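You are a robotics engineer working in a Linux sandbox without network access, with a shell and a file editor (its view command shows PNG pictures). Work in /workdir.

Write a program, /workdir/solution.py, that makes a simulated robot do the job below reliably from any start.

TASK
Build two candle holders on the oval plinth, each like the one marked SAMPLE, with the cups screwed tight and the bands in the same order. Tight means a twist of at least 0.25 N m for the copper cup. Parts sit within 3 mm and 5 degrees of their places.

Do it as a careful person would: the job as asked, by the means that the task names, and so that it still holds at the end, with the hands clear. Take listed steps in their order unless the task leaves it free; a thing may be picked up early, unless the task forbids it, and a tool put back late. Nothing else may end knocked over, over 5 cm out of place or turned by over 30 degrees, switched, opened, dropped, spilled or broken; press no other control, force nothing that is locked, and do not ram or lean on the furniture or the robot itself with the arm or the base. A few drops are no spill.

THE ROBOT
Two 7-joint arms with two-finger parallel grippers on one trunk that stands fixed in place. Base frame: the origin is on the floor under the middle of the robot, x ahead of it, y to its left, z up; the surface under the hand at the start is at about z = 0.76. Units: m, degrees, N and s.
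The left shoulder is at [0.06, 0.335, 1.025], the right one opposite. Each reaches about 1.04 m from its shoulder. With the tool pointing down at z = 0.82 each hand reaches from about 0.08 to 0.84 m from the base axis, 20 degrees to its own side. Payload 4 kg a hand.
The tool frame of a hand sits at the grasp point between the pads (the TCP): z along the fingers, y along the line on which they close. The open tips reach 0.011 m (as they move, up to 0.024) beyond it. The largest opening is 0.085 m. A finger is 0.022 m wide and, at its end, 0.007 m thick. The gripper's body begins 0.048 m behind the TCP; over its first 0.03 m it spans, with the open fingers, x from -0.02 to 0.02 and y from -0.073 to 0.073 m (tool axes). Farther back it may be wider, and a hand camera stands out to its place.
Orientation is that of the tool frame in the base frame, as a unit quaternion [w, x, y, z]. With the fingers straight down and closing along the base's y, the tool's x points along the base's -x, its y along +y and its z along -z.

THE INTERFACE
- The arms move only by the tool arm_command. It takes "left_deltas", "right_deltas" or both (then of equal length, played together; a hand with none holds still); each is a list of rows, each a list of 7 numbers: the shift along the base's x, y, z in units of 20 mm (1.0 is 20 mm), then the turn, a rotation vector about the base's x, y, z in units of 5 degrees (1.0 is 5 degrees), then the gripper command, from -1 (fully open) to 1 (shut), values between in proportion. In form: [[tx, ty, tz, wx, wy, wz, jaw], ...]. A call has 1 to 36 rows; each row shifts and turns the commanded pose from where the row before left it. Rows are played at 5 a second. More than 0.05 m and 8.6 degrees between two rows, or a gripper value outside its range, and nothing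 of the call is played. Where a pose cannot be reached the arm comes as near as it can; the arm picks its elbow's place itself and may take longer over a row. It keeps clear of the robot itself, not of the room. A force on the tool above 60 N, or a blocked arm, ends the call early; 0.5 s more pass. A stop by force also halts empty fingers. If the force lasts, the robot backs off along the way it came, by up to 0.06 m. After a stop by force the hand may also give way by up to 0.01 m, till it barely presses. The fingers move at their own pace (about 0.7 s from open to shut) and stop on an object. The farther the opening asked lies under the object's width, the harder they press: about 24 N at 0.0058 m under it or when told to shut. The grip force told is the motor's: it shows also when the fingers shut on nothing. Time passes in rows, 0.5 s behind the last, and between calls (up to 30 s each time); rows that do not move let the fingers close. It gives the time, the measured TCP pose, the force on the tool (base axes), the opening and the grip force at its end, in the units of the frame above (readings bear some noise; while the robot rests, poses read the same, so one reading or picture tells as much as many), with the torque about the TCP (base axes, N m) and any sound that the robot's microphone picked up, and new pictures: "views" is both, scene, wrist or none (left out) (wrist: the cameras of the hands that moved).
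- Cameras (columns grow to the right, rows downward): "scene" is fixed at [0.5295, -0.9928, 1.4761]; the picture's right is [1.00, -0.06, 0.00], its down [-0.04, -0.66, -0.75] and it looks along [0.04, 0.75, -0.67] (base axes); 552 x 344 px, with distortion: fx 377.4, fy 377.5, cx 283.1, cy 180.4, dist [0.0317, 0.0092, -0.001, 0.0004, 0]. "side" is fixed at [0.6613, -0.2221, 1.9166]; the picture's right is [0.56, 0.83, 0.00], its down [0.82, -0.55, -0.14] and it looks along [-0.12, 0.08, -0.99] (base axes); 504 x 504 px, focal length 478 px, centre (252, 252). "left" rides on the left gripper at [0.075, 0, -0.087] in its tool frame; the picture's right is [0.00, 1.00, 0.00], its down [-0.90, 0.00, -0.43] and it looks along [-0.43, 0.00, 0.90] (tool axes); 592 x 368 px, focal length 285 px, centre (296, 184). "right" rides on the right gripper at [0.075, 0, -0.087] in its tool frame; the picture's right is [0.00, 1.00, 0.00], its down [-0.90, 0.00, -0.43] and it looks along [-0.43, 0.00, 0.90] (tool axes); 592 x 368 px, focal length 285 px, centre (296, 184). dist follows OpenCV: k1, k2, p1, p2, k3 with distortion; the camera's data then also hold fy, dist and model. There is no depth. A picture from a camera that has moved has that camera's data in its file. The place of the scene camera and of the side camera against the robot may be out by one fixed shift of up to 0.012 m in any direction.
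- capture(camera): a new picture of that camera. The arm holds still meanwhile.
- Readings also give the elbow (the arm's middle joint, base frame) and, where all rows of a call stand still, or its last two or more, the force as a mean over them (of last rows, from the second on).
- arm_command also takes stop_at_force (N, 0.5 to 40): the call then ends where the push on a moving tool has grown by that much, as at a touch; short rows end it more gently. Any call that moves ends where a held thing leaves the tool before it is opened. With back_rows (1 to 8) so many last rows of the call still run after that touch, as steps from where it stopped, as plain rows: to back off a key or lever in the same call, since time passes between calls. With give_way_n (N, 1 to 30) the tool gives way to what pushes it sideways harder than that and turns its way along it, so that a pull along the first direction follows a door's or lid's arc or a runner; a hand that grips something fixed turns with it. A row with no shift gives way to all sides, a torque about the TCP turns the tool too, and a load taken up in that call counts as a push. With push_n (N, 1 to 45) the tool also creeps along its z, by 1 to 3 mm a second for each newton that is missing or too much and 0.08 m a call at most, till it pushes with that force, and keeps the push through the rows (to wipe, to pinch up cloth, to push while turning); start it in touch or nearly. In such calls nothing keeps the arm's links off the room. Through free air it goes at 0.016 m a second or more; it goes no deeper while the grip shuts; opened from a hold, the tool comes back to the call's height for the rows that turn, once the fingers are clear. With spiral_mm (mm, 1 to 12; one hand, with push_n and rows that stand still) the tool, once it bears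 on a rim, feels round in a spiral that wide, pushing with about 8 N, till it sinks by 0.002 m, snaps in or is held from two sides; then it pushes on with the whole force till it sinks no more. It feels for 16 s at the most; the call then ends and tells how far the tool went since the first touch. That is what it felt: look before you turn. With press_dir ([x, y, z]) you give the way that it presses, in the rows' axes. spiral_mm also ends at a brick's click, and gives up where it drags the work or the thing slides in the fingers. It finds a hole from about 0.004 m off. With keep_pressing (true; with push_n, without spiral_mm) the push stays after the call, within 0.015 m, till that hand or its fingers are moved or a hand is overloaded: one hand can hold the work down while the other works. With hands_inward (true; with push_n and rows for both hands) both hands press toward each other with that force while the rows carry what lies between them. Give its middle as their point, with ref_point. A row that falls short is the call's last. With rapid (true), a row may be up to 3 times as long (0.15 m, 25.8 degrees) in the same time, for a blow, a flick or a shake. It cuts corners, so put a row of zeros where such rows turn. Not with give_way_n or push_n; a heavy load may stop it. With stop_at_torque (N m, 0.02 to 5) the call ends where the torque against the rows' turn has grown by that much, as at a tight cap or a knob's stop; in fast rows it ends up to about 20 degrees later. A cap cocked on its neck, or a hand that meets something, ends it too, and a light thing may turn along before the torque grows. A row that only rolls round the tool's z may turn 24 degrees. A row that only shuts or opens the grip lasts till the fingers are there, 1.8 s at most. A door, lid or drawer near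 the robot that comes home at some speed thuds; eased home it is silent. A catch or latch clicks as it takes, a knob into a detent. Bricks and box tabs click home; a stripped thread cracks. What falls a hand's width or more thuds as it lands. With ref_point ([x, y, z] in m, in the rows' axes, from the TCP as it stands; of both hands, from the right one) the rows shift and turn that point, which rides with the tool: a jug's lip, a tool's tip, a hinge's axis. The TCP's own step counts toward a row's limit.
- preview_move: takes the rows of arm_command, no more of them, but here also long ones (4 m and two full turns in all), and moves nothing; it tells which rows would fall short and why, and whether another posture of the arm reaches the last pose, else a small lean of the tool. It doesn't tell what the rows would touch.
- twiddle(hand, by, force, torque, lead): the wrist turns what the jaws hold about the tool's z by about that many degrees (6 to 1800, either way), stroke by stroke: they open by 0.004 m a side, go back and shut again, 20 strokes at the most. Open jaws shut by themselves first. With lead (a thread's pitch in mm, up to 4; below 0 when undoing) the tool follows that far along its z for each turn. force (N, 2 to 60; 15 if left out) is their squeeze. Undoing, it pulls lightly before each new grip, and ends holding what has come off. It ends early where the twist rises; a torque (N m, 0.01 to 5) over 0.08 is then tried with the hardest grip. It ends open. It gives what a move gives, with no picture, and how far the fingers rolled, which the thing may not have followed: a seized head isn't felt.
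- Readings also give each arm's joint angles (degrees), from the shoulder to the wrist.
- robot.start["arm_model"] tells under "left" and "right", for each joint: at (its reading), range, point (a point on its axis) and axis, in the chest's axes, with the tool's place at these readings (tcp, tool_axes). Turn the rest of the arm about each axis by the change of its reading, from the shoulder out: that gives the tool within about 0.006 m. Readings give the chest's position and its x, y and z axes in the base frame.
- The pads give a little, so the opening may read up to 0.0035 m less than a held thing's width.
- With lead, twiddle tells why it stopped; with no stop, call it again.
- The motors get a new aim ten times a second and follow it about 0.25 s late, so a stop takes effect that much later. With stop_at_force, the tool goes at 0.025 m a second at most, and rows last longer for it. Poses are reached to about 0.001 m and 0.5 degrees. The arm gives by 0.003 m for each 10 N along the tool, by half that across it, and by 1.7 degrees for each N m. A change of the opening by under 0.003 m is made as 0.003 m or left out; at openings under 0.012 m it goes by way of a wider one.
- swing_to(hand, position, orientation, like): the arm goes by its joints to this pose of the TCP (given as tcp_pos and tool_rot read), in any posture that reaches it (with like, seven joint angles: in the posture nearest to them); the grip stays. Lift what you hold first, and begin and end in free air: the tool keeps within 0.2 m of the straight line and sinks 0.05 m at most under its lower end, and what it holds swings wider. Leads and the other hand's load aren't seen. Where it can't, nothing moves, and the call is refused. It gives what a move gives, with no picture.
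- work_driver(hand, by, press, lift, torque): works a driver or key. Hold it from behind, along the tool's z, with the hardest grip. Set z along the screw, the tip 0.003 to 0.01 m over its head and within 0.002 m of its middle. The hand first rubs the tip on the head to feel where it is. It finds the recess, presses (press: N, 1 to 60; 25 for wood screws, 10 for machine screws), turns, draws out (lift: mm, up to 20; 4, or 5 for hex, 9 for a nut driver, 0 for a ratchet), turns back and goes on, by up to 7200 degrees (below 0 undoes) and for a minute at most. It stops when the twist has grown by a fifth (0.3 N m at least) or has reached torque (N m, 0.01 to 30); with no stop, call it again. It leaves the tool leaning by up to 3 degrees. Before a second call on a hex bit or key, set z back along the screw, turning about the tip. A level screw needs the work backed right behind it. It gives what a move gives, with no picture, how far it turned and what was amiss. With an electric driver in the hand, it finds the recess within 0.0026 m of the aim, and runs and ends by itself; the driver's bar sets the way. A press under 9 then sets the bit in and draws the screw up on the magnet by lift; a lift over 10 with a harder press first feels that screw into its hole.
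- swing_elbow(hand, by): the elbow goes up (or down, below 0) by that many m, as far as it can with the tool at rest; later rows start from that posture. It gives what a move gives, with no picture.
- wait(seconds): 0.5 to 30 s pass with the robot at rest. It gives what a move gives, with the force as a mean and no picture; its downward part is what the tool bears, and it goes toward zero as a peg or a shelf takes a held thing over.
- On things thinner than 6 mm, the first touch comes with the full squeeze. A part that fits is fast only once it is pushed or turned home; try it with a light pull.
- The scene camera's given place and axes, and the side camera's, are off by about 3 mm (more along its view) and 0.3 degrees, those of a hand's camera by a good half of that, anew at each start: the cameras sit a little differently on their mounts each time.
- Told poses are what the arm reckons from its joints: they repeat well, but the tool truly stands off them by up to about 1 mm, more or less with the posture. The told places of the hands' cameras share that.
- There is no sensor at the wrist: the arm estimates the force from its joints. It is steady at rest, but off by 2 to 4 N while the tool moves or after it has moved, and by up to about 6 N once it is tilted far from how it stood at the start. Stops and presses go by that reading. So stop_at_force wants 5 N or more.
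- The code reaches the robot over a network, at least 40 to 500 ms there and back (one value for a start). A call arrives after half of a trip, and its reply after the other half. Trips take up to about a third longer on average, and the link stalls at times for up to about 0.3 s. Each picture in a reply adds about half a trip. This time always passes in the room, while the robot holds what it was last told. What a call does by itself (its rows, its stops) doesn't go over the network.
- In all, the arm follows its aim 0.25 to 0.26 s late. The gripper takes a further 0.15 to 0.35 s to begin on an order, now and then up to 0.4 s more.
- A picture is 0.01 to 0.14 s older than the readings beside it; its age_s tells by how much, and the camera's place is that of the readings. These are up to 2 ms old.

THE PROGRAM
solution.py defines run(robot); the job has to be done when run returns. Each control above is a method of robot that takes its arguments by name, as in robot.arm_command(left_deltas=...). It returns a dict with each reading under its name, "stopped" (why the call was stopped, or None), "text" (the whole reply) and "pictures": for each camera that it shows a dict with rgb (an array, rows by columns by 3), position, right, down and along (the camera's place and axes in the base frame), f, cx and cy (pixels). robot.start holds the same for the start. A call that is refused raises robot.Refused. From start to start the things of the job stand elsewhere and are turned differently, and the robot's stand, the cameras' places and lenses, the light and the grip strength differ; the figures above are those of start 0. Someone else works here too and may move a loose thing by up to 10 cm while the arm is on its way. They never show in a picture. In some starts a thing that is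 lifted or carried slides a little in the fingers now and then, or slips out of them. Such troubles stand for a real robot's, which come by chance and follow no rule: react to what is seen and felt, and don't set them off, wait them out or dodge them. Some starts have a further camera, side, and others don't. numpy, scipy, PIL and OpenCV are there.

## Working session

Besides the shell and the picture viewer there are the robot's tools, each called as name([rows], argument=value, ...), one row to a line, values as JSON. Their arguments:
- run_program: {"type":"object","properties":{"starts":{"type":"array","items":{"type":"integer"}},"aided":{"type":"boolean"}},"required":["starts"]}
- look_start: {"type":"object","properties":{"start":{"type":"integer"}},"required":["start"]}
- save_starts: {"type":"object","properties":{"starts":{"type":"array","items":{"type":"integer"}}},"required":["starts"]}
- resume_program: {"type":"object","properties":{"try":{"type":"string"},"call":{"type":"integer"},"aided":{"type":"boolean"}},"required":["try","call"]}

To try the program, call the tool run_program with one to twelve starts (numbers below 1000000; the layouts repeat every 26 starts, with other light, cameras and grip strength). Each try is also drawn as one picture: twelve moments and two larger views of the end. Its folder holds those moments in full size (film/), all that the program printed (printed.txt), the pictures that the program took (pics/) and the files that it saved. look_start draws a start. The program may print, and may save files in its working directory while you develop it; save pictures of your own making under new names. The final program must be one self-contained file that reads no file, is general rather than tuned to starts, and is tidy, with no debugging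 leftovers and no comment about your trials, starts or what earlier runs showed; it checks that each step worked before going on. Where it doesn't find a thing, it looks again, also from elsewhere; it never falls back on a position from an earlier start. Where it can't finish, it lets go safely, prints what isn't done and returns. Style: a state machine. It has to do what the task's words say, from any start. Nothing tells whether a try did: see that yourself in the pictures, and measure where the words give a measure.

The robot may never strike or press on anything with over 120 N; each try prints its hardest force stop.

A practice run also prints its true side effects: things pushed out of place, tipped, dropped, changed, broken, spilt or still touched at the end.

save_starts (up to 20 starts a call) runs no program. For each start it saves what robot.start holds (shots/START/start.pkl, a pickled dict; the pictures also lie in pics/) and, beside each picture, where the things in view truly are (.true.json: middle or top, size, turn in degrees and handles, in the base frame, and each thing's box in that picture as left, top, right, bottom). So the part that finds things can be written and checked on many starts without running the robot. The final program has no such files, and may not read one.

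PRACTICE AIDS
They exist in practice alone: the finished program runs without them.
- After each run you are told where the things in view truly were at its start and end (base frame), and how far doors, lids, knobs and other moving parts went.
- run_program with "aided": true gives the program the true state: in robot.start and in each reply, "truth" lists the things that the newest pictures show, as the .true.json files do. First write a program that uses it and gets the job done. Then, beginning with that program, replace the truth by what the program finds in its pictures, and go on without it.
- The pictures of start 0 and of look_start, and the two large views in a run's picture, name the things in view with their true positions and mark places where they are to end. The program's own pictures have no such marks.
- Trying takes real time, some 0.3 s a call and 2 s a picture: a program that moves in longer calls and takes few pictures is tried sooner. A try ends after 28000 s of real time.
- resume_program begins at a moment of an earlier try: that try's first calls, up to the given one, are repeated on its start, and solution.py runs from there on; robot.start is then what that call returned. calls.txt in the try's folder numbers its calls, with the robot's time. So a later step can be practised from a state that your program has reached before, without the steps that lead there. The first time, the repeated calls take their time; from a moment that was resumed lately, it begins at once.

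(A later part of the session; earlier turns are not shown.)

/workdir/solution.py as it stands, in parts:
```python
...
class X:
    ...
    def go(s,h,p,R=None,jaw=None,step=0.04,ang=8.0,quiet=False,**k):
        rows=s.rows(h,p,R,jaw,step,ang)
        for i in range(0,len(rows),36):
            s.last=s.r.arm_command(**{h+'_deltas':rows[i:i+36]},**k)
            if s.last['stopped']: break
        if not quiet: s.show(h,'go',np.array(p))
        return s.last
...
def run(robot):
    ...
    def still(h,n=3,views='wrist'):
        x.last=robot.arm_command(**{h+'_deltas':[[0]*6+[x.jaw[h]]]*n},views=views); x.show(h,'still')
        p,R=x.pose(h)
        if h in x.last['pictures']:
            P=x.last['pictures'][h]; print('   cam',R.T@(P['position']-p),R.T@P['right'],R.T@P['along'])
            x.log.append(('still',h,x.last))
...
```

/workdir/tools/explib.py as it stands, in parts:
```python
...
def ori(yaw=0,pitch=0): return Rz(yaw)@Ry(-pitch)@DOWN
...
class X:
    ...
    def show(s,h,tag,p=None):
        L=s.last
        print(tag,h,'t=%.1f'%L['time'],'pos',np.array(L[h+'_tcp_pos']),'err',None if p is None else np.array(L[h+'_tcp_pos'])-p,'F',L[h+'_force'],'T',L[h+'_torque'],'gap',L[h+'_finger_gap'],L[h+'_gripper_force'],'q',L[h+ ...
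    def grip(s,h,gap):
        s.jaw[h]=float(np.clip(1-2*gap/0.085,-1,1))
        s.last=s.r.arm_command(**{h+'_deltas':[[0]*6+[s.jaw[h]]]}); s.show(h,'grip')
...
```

View /workdir/view/a.png

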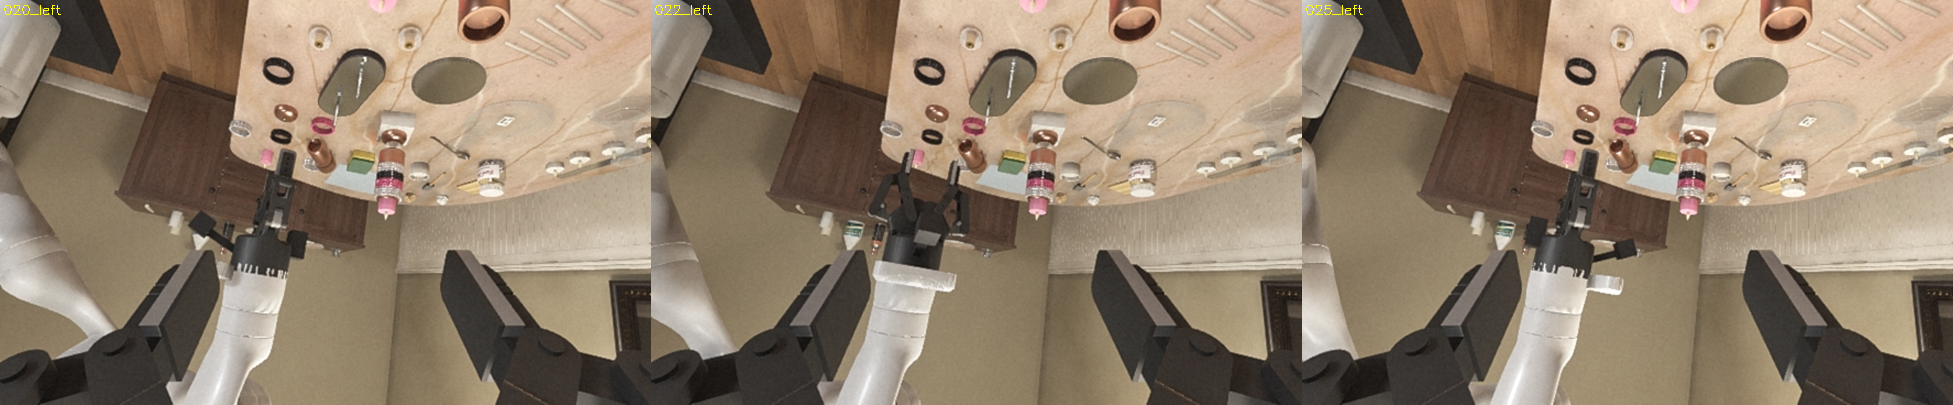

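```bash
cd /workdir
mkdir -p src; cat > src/a_geometry.py <<'E'
import cv2
import numpy as np
from scipy import ndimage
from scipy.spatial.transform import Rotation

X, Y, Z = np.eye(3)


# ---------------------------------------------------------------- geometry

def turn(axis, degrees):
    return Rotation.from_rotvec(np.asarray(axis, float) * degrees, degrees=True).as_matrix()


def unit(v):
    return v / np.maximum(np.linalg.norm(v, axis=-1, keepdims=True), 1e-12)


def heading(v):
    return float(np.degrees(np.arctan2(v[1], v[0])))


def level(degrees):
    """The level unit vector with this heading."""
    return turn(Z, degrees) @ X


def apart(a, b):
    """Distance between two points, seen from above."""
    return float(np.hypot(a[0] - b[0], a[1] - b[1]))


def angle(a, b):
    return float(np.degrees(np.arccos(np.clip(unit(a) @ unit(b), -1, 1))))


def swing(a, b):
    """The smallest rotation that takes direction a to direction b."""
    axis = np.cross(a, b)
    return turn(unit(axis) if np.linalg.norm(axis) > 1e-9 else X, angle(a, b))


class Pose:
    """A rigid frame: origin p and axes R."""

    def __init__(self, p=(0, 0, 0), R=np.eye(3)):
        self.p, self.R = np.array(p, float), np.array(R, float)

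    def __mul__(self, other):
        return Pose(self.p + self.R @ other.p, self.R @ other.R)

    def inverse(self):
        return Pose(-self.R.T @ self.p, self.R.T)

    def apply(self, points):
        return np.asarray(points) @ self.R.T + self.p

    def shifted(self, by):
        return Pose(self.p + by, self.R)

    @property
    def axis(self):
        return self.R[:, 2]
E
cat > src/b_shapes.py <<'E'


# ---------------------------------------------------------------- shapes of the parts

class Piece:
    """A convex turned body: a profile of (z, radius), a bore (radius, from z), and a stretch along x."""

    def __init__(self, profile, bore=(0, 0), stretch=0.0, x=0.0):
        self.z, self.r = np.array(profile, float).T / 1000
        self.bore, self.stretch, self.x = np.array(bore) / 1000, stretch / 1000, x / 1000
        self.cloud = np.vstack([self.ring(z, r) for z, r in zip(self.z, self.r)])

    def ring(self, z, r, n=48):
        a = (np.arange(n) + 0.5) * 2 * np.pi / n
        x = self.x + r * np.cos(a) + self.stretch * np.sign(np.cos(a))
        return np.column_stack([x, r * np.sin(a), np.full(n, z)])

    def contains(self, points, skin=0.0003):
        z = points[..., 2]
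        rho = np.hypot(np.maximum(np.abs(points[..., 0] - self.x) - self.stretch, 0), points[..., 1])
        solid = (z > self.z[0] + skin) & (z < self.z[-1] - skin) & (rho < np.interp(z, self.z, self.r) - skin)
        return solid & ~((rho < self.bore[0] + skin) & (z > self.bore[1] - skin)) if self.bore[0] else solid


class Shape:
    """A part as pieces and sharp rims (z, radius) of its first piece; the origin is the middle of its underside."""

    RAY = np.concatenate([np.arange(1, 21) * 0.002, 0.04 + np.arange(1, 11) * 0.008])

    def __init__(self, pieces, rims):
        self.pieces = pieces
        self.rims = [pieces[0].ring(z / 1000, r / 1000) for z, r in rims]
        self.cloud = np.vstack([piece.cloud for piece in pieces])
        self.height = self.cloud[:, 2].max()
        self.radius = self.cloud[:, 1].max()

    def outline(self, view, pose, spacing=3.0):
        """Visible points on the silhouette and the rims, in the part's frame, and their normals in the picture."""
        loops = list(self.rims)
        for piece in self.pieces:
            uv = view.project(pose.apply(piece.cloud))
            loops.append(piece.cloud[cv2.convexHull(uv.astype(np.float32), returnPoints=False)[:, 0]])
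        points, normals, labels = [], [], []
        for label, loop in enumerate(loops):
            loop = np.vstack([loop, loop[:1]])
            uv = view.project(pose.apply(loop))
            run = np.concatenate([[0], np.cumsum(np.linalg.norm(np.diff(uv, axis=0), axis=1))])
            at = np.linspace(0, run[-1], int(np.clip(run[-1] / spacing, 12, 160)), endpoint=False)
            points.append(np.column_stack([np.interp(at, run, loop[:, k]) for k in range(3)]))
            way = np.diff(uv, axis=0)[np.clip(np.searchsorted(run, at, "right") - 1, 0, len(uv) - 2)]
            normals.append(unit(way[:, ::-1] * [1, -1]))
            labels.append(np.full(len(at), label))
        points, normals, labels = np.vstack(points), np.vstack(normals), np.concatenate(labels)
        seen = self.in_sight(view, pose, points)
        self.labels = labels[seen]
        return points[seen], normals[seen]

    def in_sight(self, view, pose, points):
        eye = pose.inverse().apply(view.pose.p)
        along = points[:, None] + unit(eye - points)[:, None] * self.RAY[:, None]
        hidden = np.any([piece.contains(along).any(axis=1) for piece in self.pieces], axis=0)
        return ~hidden & view.shows(pose.apply(points))


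def dome(radius, height, skirt):
    a = np.radians(np.linspace(0, 80, 9))
    return [(0, radius)] + list(zip(skirt + (height - skirt) * np.sin(a) / np.sin(a[-1]), radius * np.cos(a)))


SHAPES = {
    "band": Shape([Piece([(0, 28.5), (18, 28.5)], bore=(25.2, 0))], [(18, 28.2), (18, 25.2), (0, 25.2)]),
    "foot": Shape([Piece(dome(28.5, 20, 3))], [(20, 4.5)]),
    "bead": Shape([Piece([(0, 7.5), (22, 7.5)])], [(22, 7.5), (22, 4.5)]),
    "candle": Shape([Piece([(0, 17), (38, 17)])], [(38, 17)]),
    "cup": Shape([Piece([(34, 24), (113, 24)]), Piece([(0, 28.3), (34, 28.3)])],
                 [(113, 24), (113, 19), (34, 28.3), (34, 24)]),
    "plinth": Shape([Piece([(0, 43), (12, 43)], stretch=56),
                     Piece([(12, 3), (67, 3)], x=-55), Piece([(12, 3), (67, 3)], x=55)], [(12, 43)]),
}
E
cat > src/c_view.py <<'E'


# ---------------------------------------------------------------- pictures and edge fitting

class View:
    """One picture with the pose of its camera (x right, y down, z along)."""

    def __init__(self, picture, pose, covered=None):
        self.pose, self.f = pose, picture["f"]
        self.centre = np.array([picture["cx"], picture["cy"]]) - 0.5
        self.rgb = cv2.GaussianBlur(picture["rgb"].astype(np.float32), (0, 0), 0.7)
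        self.tone = np.log(self.rgb + 60)
        self.slopes = [cv2.Sobel(self.tone, cv2.CV_32F, *d, scale=1 / 8) for d in ((1, 0), (0, 1))]
        self.clear = np.ones(self.rgb.shape[:2], np.uint8)
        for corners in covered or []:
            cv2.fillConvexPoly(self.clear, cv2.convexHull(np.round(self.project(corners)).astype(np.int32)), 0)
        self.clear = cv2.erode(self.clear, np.ones((7, 7), np.uint8), borderValue=0)

    def project(self, points):
        q = (points - self.pose.p) @ self.pose.R
        return q[..., :2] / np.maximum(q[..., 2:], 0.01) * self.f + self.centre

    @staticmethod
    def sample(image, uv):
        grid = uv.reshape(-1, uv.shape[-2], 2).astype(np.float32)
        if grid.size == 0:
            return np.zeros(uv.shape[:-1] + image.shape[2:], image.dtype)
        return cv2.remap(image, grid, None, cv2.INTER_LINEAR).reshape(uv.shape[:-1] + image.shape[2:])

    def shows(self, points):
        return self.sample(self.clear, self.project(points)) > 0

    def edges(self, uv, normals, offsets):
        """Strength of the edges that run square to the normals, at these offsets along them."""
        at = uv[:, None] + normals[:, None] * offsets[:, None]
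        du, dv = (self.sample(slope, at) for slope in self.slopes)
        nu, nv = normals.T[:, :, None, None]
        across, along = (np.linalg.norm(s, axis=2) for s in (du * nu + dv * nv, dv * nu - du * nv))
        return np.maximum(across - 0.7 * along, 0)

    def jacobian(self, points, normals, pivot):
        """Pixels along the normals for each metre of shift and radian of turn about the pivot."""
        q = (points - self.pose.p) @ self.pose.R
        pull = np.column_stack([normals, -(normals * q[:, :2]).sum(axis=1) / q[:, 2]]) * self.f / q[:, 2:]
        pull = pull @ self.pose.R.T
        return np.hstack([pull, np.cross(points - pivot, pull)])


EDGE = 0.025


def nearest_edges(view, uv, normals, reach):
    """Offset to the likeliest edge within reach (pixels) of each point, and how far to trust it."""
    offsets = np.arange(-reach - 0.5, reach + 0.75, 0.5)
    strength = view.edges(uv, normals, offsets)
    before, here, after = strength[:, :-2], strength[:, 1:-1], strength[:, 2:]
    trust = here / (here + EDGE) * ((here >= before) & (here > after))
    best = np.argmax(trust * np.exp(-0.5 * (offsets[1:-1] / (0.7 * reach)) ** 2), axis=1)
    a, b, c, trust = (m[np.arange(len(uv)), best] for m in (before, here, after, trust))
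    return offsets[1:-1][best] + np.clip(0.25 * (a - c) / np.minimum(a - 2 * b + c, -1e-9), -0.5, 0.5), trust


def fit(shape, views, pose, slack, reaches=(5, 4, 3, 2, 2, 2)):
    """Move the pose till the shape's outline lies on edges.

    slack is how far each of x, y, z (m) and the turns about them (degrees) may plausibly go.
    Returns the pose and the share of the outline that edges bear out.
    """
    slack = np.array(slack, float) * np.repeat([1, np.pi / 180], 3)
    moved, support = np.zeros(6), 0.0
    for reach in reaches:
        pivot = pose.apply(Z * shape.height / 2)
        rows, gaps, trusts = [], [], []
        for view in views:
            local, normals = shape.outline(view, pose)
            points = pose.apply(local)
            gap, trust = nearest_edges(view, view.project(points), normals, reach)
            rows.append(view.jacobian(points, normals, pivot) * slack)
            gaps.append(gap)
            trusts.append(trust)
        rows, gaps, trusts = np.vstack(rows), np.concatenate(gaps), np.concatenate(trusts)
        if len(gaps) < 12:
            return pose, 0.0
        step = np.zeros(6)
        for scale in (reach, 0.5 * reach, 0.3 * reach, 0.3 * reach):
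            weights = trusts ** 2 / (1 + ((gaps - rows @ step) / scale) ** 2) ** 2
            step = np.linalg.solve(rows.T @ (rows * weights[:, None]) + np.eye(6), rows.T @ (weights * gaps) - moved)
        moved += step
        support = float(np.mean(np.minimum(2 * trusts, 1) ** 2 * np.exp(-0.5 * (gaps - rows @ step) ** 2)))
        spin = Rotation.from_rotvec((step * slack)[3:]).as_matrix()
        pose = Pose(pivot + (step * slack)[:3] + spin @ (pose.p - pivot), spin @ pose.R)
    return pose, support
E
cat > tools/dev.py <<'E'
import pickle,glob,json,sys,os
G={}
for f in sorted(glob.glob('/workdir/src/[a-z]_*.py')):
    exec(compile(open(f).read(),f,'exec'),globals())
np.set_printoptions(precision=4,suppress=True,linewidth=200)
def told(P): return Pose(P['position'],np.array([P['right'],P['down'],P['along']]).T)
def loadpic(path):
    P=json.load(open(path[:-4]+'.json')); P['rgb']=cv2.imread(path)[:,:,::-1].copy(); return P
def overlay(view,items,sc=4,box=None,pad=12,size=None):
    pts=[]
    for sh,pose in items:
        l,n=sh.outline(view,pose); pts.append(view.project(pose.apply(l)))
    pts=np.vstack(pts)
    if box is None:
        if len(pts)==0: pts=np.array([[296,184.]])
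        c=(pts.min(0)+pts.max(0))/2; r=(pts.max(0)-pts.min(0)).max()/2+pad; box=[c[0]-r,c[1]-r,c[0]+r,c[1]+r]
    if size: sc=size/(box[2]-box[0])
    M=np.array([[sc,0,-box[0]*sc],[0,sc,-box[1]*sc]])
    im=cv2.warpAffine(view.rgb.astype(np.uint8),M,(int(round((box[2]-box[0])*sc)),int(round((box[3]-box[1])*sc))),flags=cv2.INTER_CUBIC)[:,:,::-1].copy()
    for p in pts: cv2.circle(im,tuple(np.round((p-box[:2])*sc*16).astype(int)),16,(0,255,0),-1,cv2.LINE_AA,4)
    return im
def tile(ims,cols,out='/workdir/view/a.png'):
    H=max(i.shape[0] for i in ims);W=max(i.shape[1] for i in ims)
    ims=[cv2.copyMakeBorder(i,0,H-i.shape[0],0,W-i.shape[1],0) for i in ims]
    while len(ims)%cols: ims.append(ims[0]*0)
    cv2.imwrite(out,np.vstack([np.hstack(ims[i:i+cols]) for i in range(0,len(ims),cols)]))
def label(im,t): cv2.putText(im,t,(3,14),0,0.45,(0,0,0),3); cv2.putText(im,t,(3,14),0,0.45,(0,255,255),1); return im
E
cat > /tmp/t1.py <<'E'
exec(open('/workdir/tools/dev.py').read())
def V(p): P=loadpic('/workdir/runs/'+p+'.png'); return View(P,told(P))
ims=[]
for k,pic,pose in [('plinth','004_start0/pics/010_right',Pose([0.658,-0.176,0.76],turn(Z,90))),('plinth','004_start0/pics/008_right',Pose([0.658,-0.176,0.76],turn(Z,90))),
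  ('bead','004_start0/pics/012_right',Pose([0.568,-0.087,0.76])),('foot','004_start0/pics/017_right',Pose([0.567,-0.345,0.76])),
  ('band','004_start0/pics/017_right',Pose([0.661,-0.343,0.76])),('band','004_start0/pics/010_right',Pose([0.661,-0.343,0.76])),
  ('cup','004_start0/pics/027_left',Pose([0.695,0.118,0.76])),('cup','004_start0/pics/025_left',Pose([0.695,0.118,0.76])),('candle','004_start0/pics/029_left',Pose([0.614,0.039,0.76])),('foot','004_start0/pics/027_left',Pose([0.6,0.228,0.76]))]:
    v=V(pic); p,s=fit(SHAPES[k],[v],pose,[.01,.01,.002,0,0,2 if k=='plinth' else 0])
    print(k,(p.p-pose.p)*1000,s); ims.append(label(overlay(v,[(SHAPES[k],p)],size=380),k))
tile(ims,5)
E
python3 /tmp/t1.py
```

```text
plinth [-1.0903 -0.2561  3.5093] 0.6927059725203427
plinth [0.7601 0.5635 0.5066] 0.6622719551016152
bead [-1.6091  0.62    1.2086] 0.9190266354852525
foot [-1.7481 -0.8216  4.9051] 0.7867054013142557
band [-1.079  -0.6334  0.8347] 0.7415910799556973
band [-1.3119  0.5285  2.3574] 0.8153928456392702
cup [-2.5157  2.0916  1.6334] 0.6694101839995469
cup [ 1.7656  2.4329 -0.0681] 0.7594244498048943
candle [-1.5486  1.9587  3.2008] 0.8367378161324668
foot [ 0.1016  0.7378 -0.0481] 0.3476563441169275
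```

View /workdir/view/a.png

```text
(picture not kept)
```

```bash
cd /workdir; cat >> tools/explib.py <<'E'
def tipz(gap): return 0.024-0.0572+np.sqrt(0.0572**2-(gap/2-0.005)**2)
def still(x,h,n=2,views='wrist',tag='still',**k):
    x.last=x.r.arm_command(**{h+'_deltas':[[0]*6+[x.jaw[h]]]*n},views=views,**k); x.show(h,tag)
    x.log.append((tag,h,x.last)); pickle.dump(x.log,open('log.pkl','wb'))
def say(x):
    print('   TXT:',[l for l in x.last['text'].split('\n') if not l.startswith(('left_','right_','chest','time'))],{k:v for k,v in x.last.items() if not k.startswith(('left_','right_','chest','time','text','pictures','truth'))})
def jawfor(g): return 1-2*g/0.085
def pick(x,h,xy,z,width,yaw=0,up=0.88):
    x.go(h,[*xy,up],ori(yaw),jaw=jawfor(min(0.085,width+0.016)),quiet=True); still(x,h,tag='pre')
    x.go(h,[*xy,z],step=0.015,quiet=True); x.go(h,[*xy,z],quiet=True)
    x.grip(h,0); say(x)
    x.go(h,[*xy,up],step=0.02,quiet=True); still(x,h,tag='held')
def tr(x,name):
    print('   TRUTH',[(t['centre'],t['tilt'],t['yaw']) for t in x.last.get('truth',[]) if name in t['name']])
E
cat > exp3.py <<'E'
def run(robot):
    x=X(robot); h='right'
    rod=[0.658,-0.121]
    pick(x,h,[0.567,-0.345],0.76+tipz(0.057)+0.002,0.057)
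    x.go(h,[*rod,0.86]); x.go(h,[*rod,0.856]); still(x,h)
    x.go(h,[*rod,0.785],step=0.01,stop_at_force=6); say(x)
    still(x,h); x.grip(h,0.07); x.go(h,[*rod,0.88],step=0.02); still(x,h); tr(x,'foot')
    pick(x,h,[0.568,-0.087],0.76+tipz(0.036)+0.003,0.036)
    x.go(h,[*rod,0.865]); x.go(h,[*rod,0.86]); still(x,h)
    x.go(h,[*rod,0.81],step=0.01,stop_at_force=6); say(x)
    still(x,h); x.grip(h,0.05); x.go(h,[*rod,0.88],step=0.02); still(x,h); tr(x,'bead')
    x.go(h,[0.5,-0.35,1.0],ori(0),jaw=-1)
    h='left'
    pick(x,h,[0.695,0.118],0.86,0.048,yaw=-60,up=0.96)
    x.go(h,[*rod,0.96]); x.go(h,[*rod,0.935]); still(x,h)
    x.go(h,[*rod,0.90],step=0.01,stop_at_force=6); say(x)
    still(x,h,views='both'); tr(x,'cup')
    for k in range(3):
        x.last=robot.twiddle(hand=h,by=720,force=15,lead=1.0,torque=0.4); x.show(h,'twiddle'); say(x)
        still(x,h,views='both'); tr(x,'cup'); tr(x,'plinth')
E
cat tools/explib.py exp3.py > solution.py
```

```text
(no output)
```

run_program(starts=[0], aided=true)

```text
start 0: the program ran to its end; ended at 72 s after 49 calls; force stops 0; side effects: none; picture: runs/006_start0/film.png
truly, at the start (base frame, m): oval plinth middle [0.658, -0.176, 0.794], turned 90.0 degrees; domed foot middle [0.6, 0.228, 0.77], turned -3.0 degrees; crystal bead middle [0.692, -0.021, 0.771], turned -7.0 degrees; silver rhinestone band middle [0.515, 0.26, 0.769], turned 67.0 degrees; black rhinestone band middle [0.522, -0.204, 0.769], turned 113.0 degrees; pink rhinestone band middle [0.531, 0.025, 0.769], turned 43.0 degrees; silver rhinestone band middle [0.596, 0.138, 0.769], turned -122.0 degrees; pink flameless candle middle [0.614, 0.039, 0.788], turned -99.0 degrees; domed foot middle [0.567, -0.345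, 0.77], turned -148.0 degrees; crystal bead middle [0.568, -0.087, 0.771], turned -71.0 degrees; silver rhinestone band middle [0.71, -0.591, 0.769], turned -47.0 degrees; black rhinestone band middle [0.581, -0.463, 0.769], turned 122.0 degrees; pink rhinestone band middle [0.661, -0.343, 0.769], turned -109.0 degrees; silver rhinestone band middle [0.474, -0.485, 0.769], turned -144.0 degrees; pink flameless candle middle [0.567, -0.603, 0.788], turned -50.0 degrees; copper cup middle [0.695, 0.118, 0.816], turned -68.0 degrees
truly, at the end (base frame, m): oval plinth middle [0.658, -0.176, 0.794], turned 89.0 degrees; domed foot middle [0.6, 0.228, 0.77], turned -3.0 degrees; crystal bead middle [0.692, -0.021, 0.771], turned -7.0 degrees; silver rhinestone band middle [0.515, 0.26, 0.769], turned 67.0 degrees; black rhinestone band middle [0.522, -0.204, 0.769], turned 113.0 degrees; pink rhinestone band middle [0.531, 0.025, 0.769], turned 43.0 degrees; silver rhinestone band middle [0.596, 0.138, 0.769], turned -122.0 degrees; pink flameless candle middle [0.614, 0.039, 0.788], turned -99.0 degrees; domed foot middle [0.659, -0.121, 0.786], turned -148.0 degrees; crystal bead middle [0.658, -0.121, 0.807], turned -71.0 degrees; silver rhinestone band middle [0.71, -0.591, 0.769], turned -47.0 degrees; black rhinestone band middle [0.581, -0.463, 0.769], turned 122.0 degrees; pink rhinestone band middle [0.661, -0.343, 0.769], turned -109.0 degrees; silver rhinestone band middle [0.474, -0.485, 0.769], turned -144.0 degrees; pink flameless candle middle [0.567, -0.603, 0.788], turned -50.0 degrees; copper cup middle [0.695, 0.118, 0.816], turned -68.0 degrees
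far as the arm can: row 4 (row 4: joint 7 at its end (1 is at the shoulder); short by 0.011 m and 1.0 degrees)', "left joints allow a turn about the tool's z of: [0.0, -350.0]"] {'stopped': None, 'left hand out of reach, approached as far as the arm can': 'row 4 (row 4: joint 7 at its end (1 is at the shoulder); short by 0.011 m and 1.0 degrees)', "left joints allow a turn about the tool's z of": [0.0, -350.0]}
still left t=62.4 pos [0.6526 0.0365 0.9419] err None F [0.2, -1.7, 0.5] T [0.26, 0.14, -0.05] gap 0.0 18.7 q [11.5, 74.4, -100.5, 35.9, 88.9, 108.3, 175.5]  
   TRUTH [([0.695, 0.118, 0.816], 0, -68.0)]
twiddle left t=64.6 pos [0.6526 0.0366 0.942 ] err None F [0.1, -1.6, 0.5] T [0.24, 0.15, -0.05] gap 0.0 18.1 q [11.5, 74.4, -100.5, 35.9, 88.9, 108.3, 175.5] the jaws are shut, and hold nothing 
   TXT: ['fingers rolled: 0.0', 'strokes: 0', 'stopped: the jaws are shut, and hold nothing'] {'stopped': 'the jaws are shut, and hold nothing', 'fingers rolled': 0.0, 'strokes': 0}
still left t=65.6 pos [0.6526 0.0366 0.942 ] err None F [0.1, -1.7, 0.5] T [0.25, 0.13, -0.04] gap 0.0 18.4 q [11.5, 74.4, -100.5, 35.9, 88.9, 108.3, 175.5]  
   TRUTH [([0.695, 0.118, 0.816], 0, -68.0)]
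   TRUTH [([0.658, -0.176, 0.794], 0, 89.0)]
twiddle left t=67.9 pos [0.6526 0.0366 0.942 ] err None F [0.1, -1.7, 0.4] T [0.25, 0.15, -0.05] gap 0.0 18.4 q [11.5, 74.4, -100.5, 35.9, 88.9, 108.3, 175.5] the jaws are shut, and hold nothing 
   TXT: ['fingers rolled: 0.0', 'strokes: 0', 'stopped: the jaws are shut, and hold nothing'] {'stopped': 'the jaws are shut, and hold nothing', 'fingers rolled': 0.0, 'strokes': 0}
still left t=68.9 pos [0.6526 0.0366 0.942 ] err None F [0.1, -1.7, 0.4] T [0.26, 0.16, -0.03] gap 0.0 18.7 q [11.5, 74.4, -100.5, 35.9, 88.9, 108.3, 175.5]  
   TRUTH [([0.695, 0.118, 0.816], 0, -68.0)]
   TRUTH [([0.658, -0.176, 0.794], 0, 89.0)]
twiddle left t=71.1 pos [0.6526 0.0366 0.942 ] err None F [0.1, -1.7, 0.5] T [0.28, 0.13, -0.04] gap 0.0 18.2 q [11.5, 74.4, -100.5, 35.9, 88.9, 108.3, 175.5] the jaws are shut, and hold nothing 
   TXT: ['fingers rolled: 0.0', 'strokes: 0', 'stopped: the jaws are shut, and hold nothing'] {'stopped': 'the jaws are shut, and hold nothing', 'fingers rolled': 0.0, 'strokes': 0}
still left t=72.1 pos [0.6526 0.0365 0.942 ] err None F [0.1, -1.7, 0.5] T [0.28, 0.13, -0.08] gap 0.0 18.6 q [11.5, 74.4, -100.5, 35.9, 88.9, 108.3, 175.5]  
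   TRUTH [([0.695, 0.118, 0.816], 0, -68.0)]
   TRUTH [([0.658, -0.176, 0.794], 0, 89.0)]
```

```bash
cd /workdir; head -42 runs/006_start0/printed.txt | cut -c1-230 | sed 's/err None //'; ls runs/006_start0/pics/*png | xargs -n1 basename | tr '\n' ' '
```

```text
pre right t=2.7 pos [ 0.5671 -0.3449  0.88  ] F [-1.6, -0.3, 1.4] T [-0.08, -0.21, -0.05] gap 0.0733 0.0 q [-31.4, 48.0, -54.4, 87.0, 41.3, 66.6, 149.1]  
grip right t=7.3 pos [ 0.5673 -0.3449  0.7807] F [0.2, -0.9, 0.4] T [0.16, 0.28, 0.04] gap 0.0569 23.9 q [-28.7, 55.6, -47.9, 92.0, 48.4, 55.0, 143.9]  
   TXT: ["right joints allow a turn about the tool's z of: [360.0, -40.0]"] {'stopped': None, "right joints allow a turn about the tool's z of": [360.0, -40.0]}
held right t=10.2 pos [ 0.5662 -0.3454  0.8805] F [0.1, 0.0, -1.7] T [0.04, 0.2, -0.3] gap 0.0569 23.5 q [-31.3, 47.6, -53.9, 87.1, 40.8, 66.3, 149.5]  
go right t=12.4 pos [ 0.6579 -0.1204  0.8596] err [-0.0001  0.0006 -0.0004] F [-1.3, -1.5, 0.9] T [0.19, -0.12, -0.06] gap 0.0569 24.1 q [1.8, 61.4, -48.5, 55.4, 42.3, 78.0, 139.1]  
go right t=13.2 pos [ 0.6586 -0.1216  0.8568] err [ 0.0006 -0.0006  0.0008] F [-1.0, -1.8, 1.6] T [0.3, 0.13, -0.05] gap 0.0569 23.7 q [1.7, 61.6, -48.4, 55.6, 42.4, 77.6, 139.1]  
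still right t=14.2 pos [ 0.6584 -0.1216  0.8568] F [-0.8, -1.6, 1.4] T [0.31, 0.14, -0.07] gap 0.0569 23.2 q [1.7, 61.6, -48.4, 55.6, 42.4, 77.6, 139.2]  
go right t=17.7 pos [ 0.6582 -0.121   0.797 ] err [0.0002 0.     0.012 ] F [-0.2, -2.3, 2.4] T [0.33, 0.15, 0.02] gap 0.0569 23.9 q [1.7, 65.4, -46.3, 59.0, 44.1, 71.0, 137.4] stopped in row 8 (right hand): the force on the tool c
   TXT: ["right joints allow a turn about the tool's z of: [360.0, -40.0]", "stopped in row 8 (right hand): the force on the tool changed by as much as was asked; the commanded pose now lies on the row's line, as far along as the 
still right t=18.7 pos [ 0.6583 -0.1209  0.797 ] F [-0.3, -2.5, 2.4] T [0.28, 0.15, 0.01] gap 0.0569 23.4 q [1.7, 65.4, -46.3, 58.9, 44.1, 71.1, 137.4]  
grip right t=20.2 pos [ 0.6583 -0.1209  0.7971] F [0.3, -2.3, 2.4] T [0.31, 0.16, 0.01] gap 0.0706 0.0 q [1.7, 65.4, -46.3, 58.9, 44.1, 71.1, 137.4]  
go right t=21.8 pos [ 0.6574 -0.1206  0.8795] err [-0.0006  0.0004 -0.0005] F [1.2, -0.5, 0.7] T [0.01, 0.2, -0.08] gap 0.0706 0.0 q [2.3, 60.0, -47.9, 53.9, 40.8, 79.9, 140.2]  
still right t=22.8 pos [ 0.6576 -0.1206  0.8797] F [1.3, -0.5, 0.8] T [0.01, 0.21, -0.07] gap 0.0706 0.1 q [2.3, 60.0, -47.9, 53.8, 40.8, 80.0, 140.2]  
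   TRUTH [([0.6, 0.228, 0.77], 0, -3.0), ([0.659, -0.121, 0.786], 0, -148.0)]
pre right t=25.1 pos [ 0.5685 -0.0871  0.8801] F [0.2, -0.7, 0.6] T [0.21, 0.17, -0.13] gap 0.0523 0.1 q [2.1, 51.9, -49.0, 73.9, 39.0, 71.0, 127.8]  
grip right t=29.4 pos [ 0.5682 -0.0877  0.7857] F [0.9, 1.4, -0.5] T [-0.17, 0.09, 0.0] gap 0.0343 23.9 q [2.6, 59.2, -46.0, 78.7, 44.9, 61.0, 123.7]  
   TXT: ["right joints allow a turn about the tool's z of: [360.0, -60.0]"] {'stopped': None, "right joints allow a turn about the tool's z of": [360.0, -60.0]}
held right t=32.0 pos [ 0.568  -0.0863  0.8803] F [-0.8, -1.7, -0.8] T [0.27, 0.29, -0.05] gap 0.0343 23.8 q [1.9, 52.3, -49.7, 73.6, 39.5, 71.5, 127.6]  
go right t=33.2 pos [ 0.6578 -0.1213  0.8646] err [-0.0002 -0.0003 -0.0004] F [-0.5, 0.0, -0.5] T [-0.05, 0.08, 0.04] gap 0.0343 23.8 q [2.1, 61.0, -47.4, 54.5, 40.9, 78.6, 140.2]  
go right t=34.0 pos [ 0.6578 -0.1219  0.8604] err [-0.0002 -0.0009  0.0004] F [-0.9, 0.1, -1.0] T [0.03, 0.08, 0.09] gap 0.0343 24.1 q [2.1, 61.1, -47.3, 55.1, 41.1, 77.9, 139.9]  
still right t=35.1 pos [ 0.6579 -0.1217  0.8608] F [-0.9, 0.0, -1.0] T [0.06, 0.08, 0.09] gap 0.0343 24.3 q [2.1, 61.1, -47.3, 55.1, 41.1, 78.0, 139.9]  
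go right t=37.7 pos [ 0.6586 -0.1208  0.8218] err [0.0006 0.0002 0.0118] F [1.0, -1.1, 1.4] T [0.41, 0.31, -0.06] gap 0.0343 24.1 q [2.1, 63.6, -46.0, 57.3, 42.1, 73.6, 138.9] stopped in row 6 (right hand): the force on the tool c
   TXT: ["right joints allow a turn about the tool's z of: [360.0, -40.0]", "stopped in row 6 (right hand): the force on the tool changed by as much as was asked; the commanded pose now lies on the row's line, as far along as the 
still right t=38.7 pos [ 0.6586 -0.1208  0.8218] F [1.2, -1.3, 1.3] T [0.42, 0.32, -0.05] gap 0.0343 23.7 q [2.1, 63.6, -46.0, 57.3, 42.1, 73.6, 138.8]  
grip right t=40.0 pos [ 0.6586 -0.1207  0.8218] F [1.1, -1.1, 1.3] T [0.43, 0.32, -0.04] gap 0.0503 0.1 q [2.1, 63.6, -46.0, 57.3, 42.1, 73.6, 138.9]  
go right t=41.2 pos [ 0.6572 -0.1211  0.8805] err [-0.0008 -0.0001  0.0005] F [-0.5, -1.7, 0.0] T [0.18, 0.02, -0.02] gap 0.0503 0.0 q [2.5, 59.7, -47.0, 53.7, 39.8, 80.0, 140.8]  
still right t=42.4 pos [ 0.6573 -0.1212  0.8802] F [-0.3, -1.8, -0.1] T [0.2, 0.04, -0.01] gap 0.0503 0.0 q [2.5, 59.8, -47.0, 53.6, 39.9, 80.0, 140.8]  
   TRUTH [([0.692, -0.021, 0.771], 0, -7.0), ([0.658, -0.121, 0.807], 0, -71.0)]
go right t=45.5 pos [ 0.5001 -0.3495  1.    ] err [0.0001 0.0005 0.    ] F [0.4, -0.1, -0.5] T [-0.08, 0.23, -0.18] gap 0.085 0.1 q [-40.1, 32.6, -60.9, 88.6, 29.0, 76.2, 155.9]  
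pre left t=50.8 pos [0.6348 0.1321 0.9892] F [0.7, -2.0, 0.5] T [0.22, 0.04, 0.14] gap 0.0644 0.1 q [-0.8, 73.8, -112.7, 49.7, 91.9, 117.2, 175.3]  
grip left t=54.6 pos [0.6495 0.1291 0.9526] F [2.6, -2.2, 1.3] T [0.34, 0.33, -0.03] gap 0.0 18.6 q [-0.1, 78.5, -115.4, 50.0, 97.8, 116.4, 175.3]  
   TXT: ["left joints allow a turn about the tool's z of: [0.0, -350.0]"] {'stopped': None, "left joints allow a turn about the tool's z of": [0.0, -350.0]}
held left t=56.4 pos [0.6496 0.1292 0.9528] F [2.8, -2.4, 0.6] T [0.44, 0.46, -0.08] gap 0.0 18.7 q [-0.9, 76.8, -110.9, 49.9, 93.3, 113.9, 175.3]  
go left t=57.5 pos [0.6513 0.0832 0.953 ] err [-0.0067  0.2042 -0.007 ] F [0.8, -2.6, 1.6] T [0.36, 0.17, -0.07] gap 0.0 18.4 q [4.9, 74.2, -103.7, 43.0, 88.7, 110.3, 175.5]  
go left t=58.3 pos [0.6517 0.062  0.9509] err [-0.0063  0.183   0.0159] F [1.0, -2.0, 3.1] T [0.25, 0.15, -0.07] gap 0.0 18.9 q [8.0, 74.5, -103.7, 39.9, 90.2, 110.1, 175.2]  
still left t=59.3 pos [0.6516 0.062  0.9508] F [1.4, -1.7, 2.8] T [0.25, 0.22, -0.07] gap 0.0 18.3 q [7.9, 74.5, -103.8, 40.0, 90.2, 110.1, 175.2]  
go left t=61.3 pos [0.6527 0.0365 0.9422] err [-0.0053  0.1575  0.0422] F [0.2, -1.6, 0.5] T [0.24, 0.17, -0.06] gap 0.0 18.3 q [11.5, 74.3, -100.4, 35.9, 88.9, 108.3, 175.5]  
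   TXT: ['left hand out of reach, approached as far as the arm can: row 4 (row 4: joint 7 at its end (1 is at the shoulder); short by 0.011 m and 1.0 degrees)', "left joints allow a turn about the tool's z of: [0.0, -350.0]"] {'st
still left t=62.4 pos [0.6526 0.0365 0.9419] F [0.2, -1.7, 0.5] T [0.26, 0.14, -0.05] gap 0.0 18.7 q [11.5, 74.4, -100.5, 35.9, 88.9, 108.3, 175.5]  
   TRUTH [([0.695, 0.118, 0.816], 0, -68.0)]
twiddle left t=64.6 pos [0.6526 0.0366 0.942 ] F [0.1, -1.6, 0.5] T [0.24, 0.15, -0.05] gap 0.0 18.1 q [11.5, 74.4, -100.5, 35.9, 88.9, 108.3, 175.5] the jaws are shut, and hold nothing 
   TXT: ['fingers rolled: 0.0', 'strokes: 0', 'stopped: the jaws are shut, and hold nothing'] {'stopped': 'the jaws are shut, and hold nothing', 'fingers rolled': 0.0, 'strokes': 0}
000_left.png 000_right.png 000_scene.png 000_side.png 002_right.png 008_right.png 012_right.png 015_right.png 018_right.png 021_right.png 027_right.png 031_right.png 033_right.png 037_right.png 041_left.png 047_left.png 051_left.png 053_left.png 053_scene.png 055_left.png 055_scene.png 057_left.png 057_scene.png 059_left.png 059_scene.png 
```

```bash
cd /workdir
sed -n 28,36p runs/006_start0/calls.txt
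cat > exp4.py <<'E'
def run(robot):
    x=X(robot); h='left'
    rod=[0.658,-0.121]
    r=robot.preview_move(left_deltas=[[10,-3,-10,0,0,-12,-1],[0,0,-2,0,0,0,-1]]); print(r)
    r=robot.preview_move(left_deltas=[[10,-3,-10,0,0,12,-1],[0,0,-2,0,0,0,-1]]); print(r)
    pick(x,h,[0.695,0.118],0.86,0.048,yaw=60,up=0.96)
    x.go(h,[*rod,0.96]); x.go(h,[*rod,0.935]); still(x,h)
    x.go(h,[*rod,0.90],step=0.01,stop_at_force=6); say(x)
    still(x,h,views='both'); tr(x,'cup')
    for k in range(3):
        x.last=robot.twiddle(hand=h,by=720,force=15,lead=1.0,torque=0.4); x.show(h,'twiddle'); say(x)
        still(x,h,views='both'); tr(x,'cup'); tr(x,'plinth')
E
sed -i "s/if not l.startswith(('left_','right_','chest','time'))\],{k:v.*$/if not l.startswith(('left_','right_','chest','time')) and 'joints allow' not in l])/" tools/explib.py; grep TXT tools/explib.py
cat tools/explib.py exp4.py > solution.py
```

```text
28 40.0 s arm_command
29 41.2 s arm_command
30 42.4 s arm_command
31 45.5 s arm_command
32 49.8 s arm_command
33 50.8 s arm_command
34 52.0 s arm_command
35 52.8 s arm_command
36 54.6 s arm_command
    print('   TXT:',[l for l in x.last['text'].split('\n') if not l.startswith(('left_','right_','chest','time')) and 'joints allow' not in l])
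```

resume_program(try="006_start0", call=31, aided=true)

```text
start 0: the program ran to its end; ended at 93 s after 20 calls; force stops 0; side effects: none; picture: runs/007_start0/film.png
truly, at the start (base frame, m): oval plinth middle [0.658, -0.176, 0.794], turned 90.0 degrees; domed foot middle [0.6, 0.228, 0.77], turned -3.0 degrees; crystal bead middle [0.692, -0.021, 0.771], turned -7.0 degrees; silver rhinestone band middle [0.515, 0.26, 0.769], turned 67.0 degrees; black rhinestone band middle [0.522, -0.204, 0.769], turned 113.0 degrees; pink rhinestone band middle [0.531, 0.025, 0.769], turned 43.0 degrees; silver rhinestone band middle [0.596, 0.138, 0.769], turned -122.0 degrees; pink flameless candle middle [0.614, 0.039, 0.788], turned -99.0 degrees; domed foot middle [0.567, -0.345, 0.77], turned -148.0 degrees; crystal bead middle [0.568, -0.087, 0.771], turned -71.0 degrees; silver rhinestone band middle [0.71, -0.591, 0.769], turned -47.0 degrees; black rhinestone band middle [0.581, -0.463, 0.769], turned 122.0 degrees; pink rhinestone band middle [0.661, -0.343, 0.769], turned -109.0 degrees; silver rhinestone band middle [0.474, -0.485, 0.769], turned -144.0 degrees; pink flameless candle middle [0.567, -0.603, 0.788], turned -50.0 degrees; copper cup middle [0.695, 0.118, 0.816], turned -68.0 degrees
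truly, at the end (base frame, m): oval plinth middle [0.658, -0.176, 0.794], turned 89.0 degrees; domed foot middle [0.6, 0.228, 0.77], turned -3.0 degrees; crystal bead middle [0.692, -0.021, 0.771], turned -7.0 degrees; silver rhinestone band middle [0.515, 0.26, 0.769], turned 67.0 degrees; black rhinestone band middle [0.522, -0.204, 0.769], turned 113.0 degrees; pink rhinestone band middle [0.531, 0.025, 0.769], turned 43.0 degrees; silver rhinestone band middle [0.596, 0.138, 0.769], turned -122.0 degrees; pink flameless candle middle [0.614, 0.039, 0.788], turned -99.0 degrees; domed foot middle [0.659, -0.121, 0.786], turned -148.0 degrees; crystal bead middle [0.658, -0.121, 0.807], turned -71.0 degrees; silver rhinestone band middle [0.71, -0.591, 0.769], turned -47.0 degrees; black rhinestone band middle [0.581, -0.463, 0.769], turned 122.0 degrees; pink rhinestone band middle [0.661, -0.343, 0.769], turned -109.0 degrees; silver rhinestone band middle [0.474, -0.485, 0.769], turned -144.0 degrees; pink flameless candle middle [0.567, -0.603, 0.788], turned -50.0 degrees; copper cup middle [0.557, -0.04, 0.787], turned -79.0 degrees
, 70.3, -9.0, 1.2, 8.9, 108.2, 92.7]  
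go left t=60.9 pos [0.6743 0.0005 0.9567] err [0.0163 0.1215 0.0217] F [0.8, -0.5, -1.3] T [0.04, 0.07, 0.09] gap 0.0484 24.0 q [28.0, 70.5, -8.9, 1.1, 8.9, 107.9, 91.8]  
still left t=61.9 pos [0.6744 0.0005 0.957 ] err None F [0.7, -0.5, -1.3] T [0.04, 0.06, 0.07] gap 0.0484 24.5 q [28.1, 70.5, -8.9, 1.1, 8.9, 107.9, 91.8]  
go left t=63.6 pos [ 0.6703 -0.0166  0.9472] err [0.0123 0.1044 0.0472] F [1.1, -1.9, -0.6] T [0.33, 0.16, 0.14] gap 0.0484 24.4 q [29.5, 70.8, -6.8, 2.1, 7.0, 106.3, 90.4]  
   TXT: ['left hand out of reach, approached as far as the arm can: row 3 (row 3: joint 4 at its end (1 is at the shoulder); short by 0.01 m and 0.0 degrees)']
still left t=64.6 pos [ 0.6704 -0.0163  0.9476] err None F [0.9, -1.6, -0.5] T [0.21, 0.18, 0.0] gap 0.0484 23.0 q [29.4, 70.8, -6.8, 2.1, 6.9, 106.3, 90.4]  
   TRUTH [([0.671, -0.016, 0.904], 1, -68.0)]
twiddle left t=85.4 pos [ 0.6709 -0.0169  0.9448] err None F [1.9, -1.8, 0.7] T [0.25, 0.32, -0.09] gap 0.0 19.0 q [29.4, 69.2, -2.7, 6.1, 2.8, 103.7, -29.7] the grip shut on nothing 
   TXT: ['fingers rolled: 60.0', 'strokes: 1', 'stopped: the grip shut on nothing']
still left t=86.4 pos [ 0.6709 -0.017   0.9448] err None F [1.9, -1.7, 0.7] T [0.22, 0.32, -0.09] gap 0.0 19.1 q [29.4, 69.2, -2.7, 6.1, 2.8, 103.7, -29.7]  
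   TRUTH [([0.557, -0.04, 0.787], 93, -79.0)]
   TRUTH [([0.658, -0.176, 0.794], 0, 89.0)]
twiddle left t=88.6 pos [ 0.6709 -0.0169  0.9448] err None F [1.9, -1.7, 0.7] T [0.23, 0.32, -0.09] gap 0.0 19.5 q [29.4, 69.2, -2.7, 6.1, 2.8, 103.7, -29.7] the jaws are shut, and hold nothing 
   TXT: ['fingers rolled: 0.0', 'strokes: 0', 'stopped: the jaws are shut, and hold nothing']
still left t=89.6 pos [ 0.6709 -0.017   0.9448] err None F [1.8, -1.7, 0.7] T [0.25, 0.34, -0.08] gap 0.0 19.4 q [29.4, 69.2, -2.7, 6.1, 2.8, 103.7, -29.7]  
   TRUTH [([0.557, -0.04, 0.787], 93, -79.0)]
   TRUTH [([0.658, -0.176, 0.794], 0, 89.0)]
twiddle left t=91.8 pos [ 0.6709 -0.0169  0.9448] err None F [1.9, -1.7, 0.7] T [0.25, 0.33, -0.1] gap 0.0 19.8 q [29.4, 69.2, -2.7, 6.1, 2.8, 103.7, -29.7] the jaws are shut, and hold nothing 
   TXT: ['fingers rolled: 0.0', 'strokes: 0', 'stopped: the jaws are shut, and hold nothing']
still left t=92.8 pos [ 0.6709 -0.017   0.9448] err None F [1.9, -1.8, 0.7] T [0.26, 0.32, -0.09] gap 0.0 19.4 q [29.4, 69.2, -2.7, 6.1, 2.8, 103.7, -29.7]  
   TRUTH [([0.557, -0.04, 0.787], 93, -79.0)]
   TRUTH [([0.658, -0.176, 0.794], 0, 89.0)]
```

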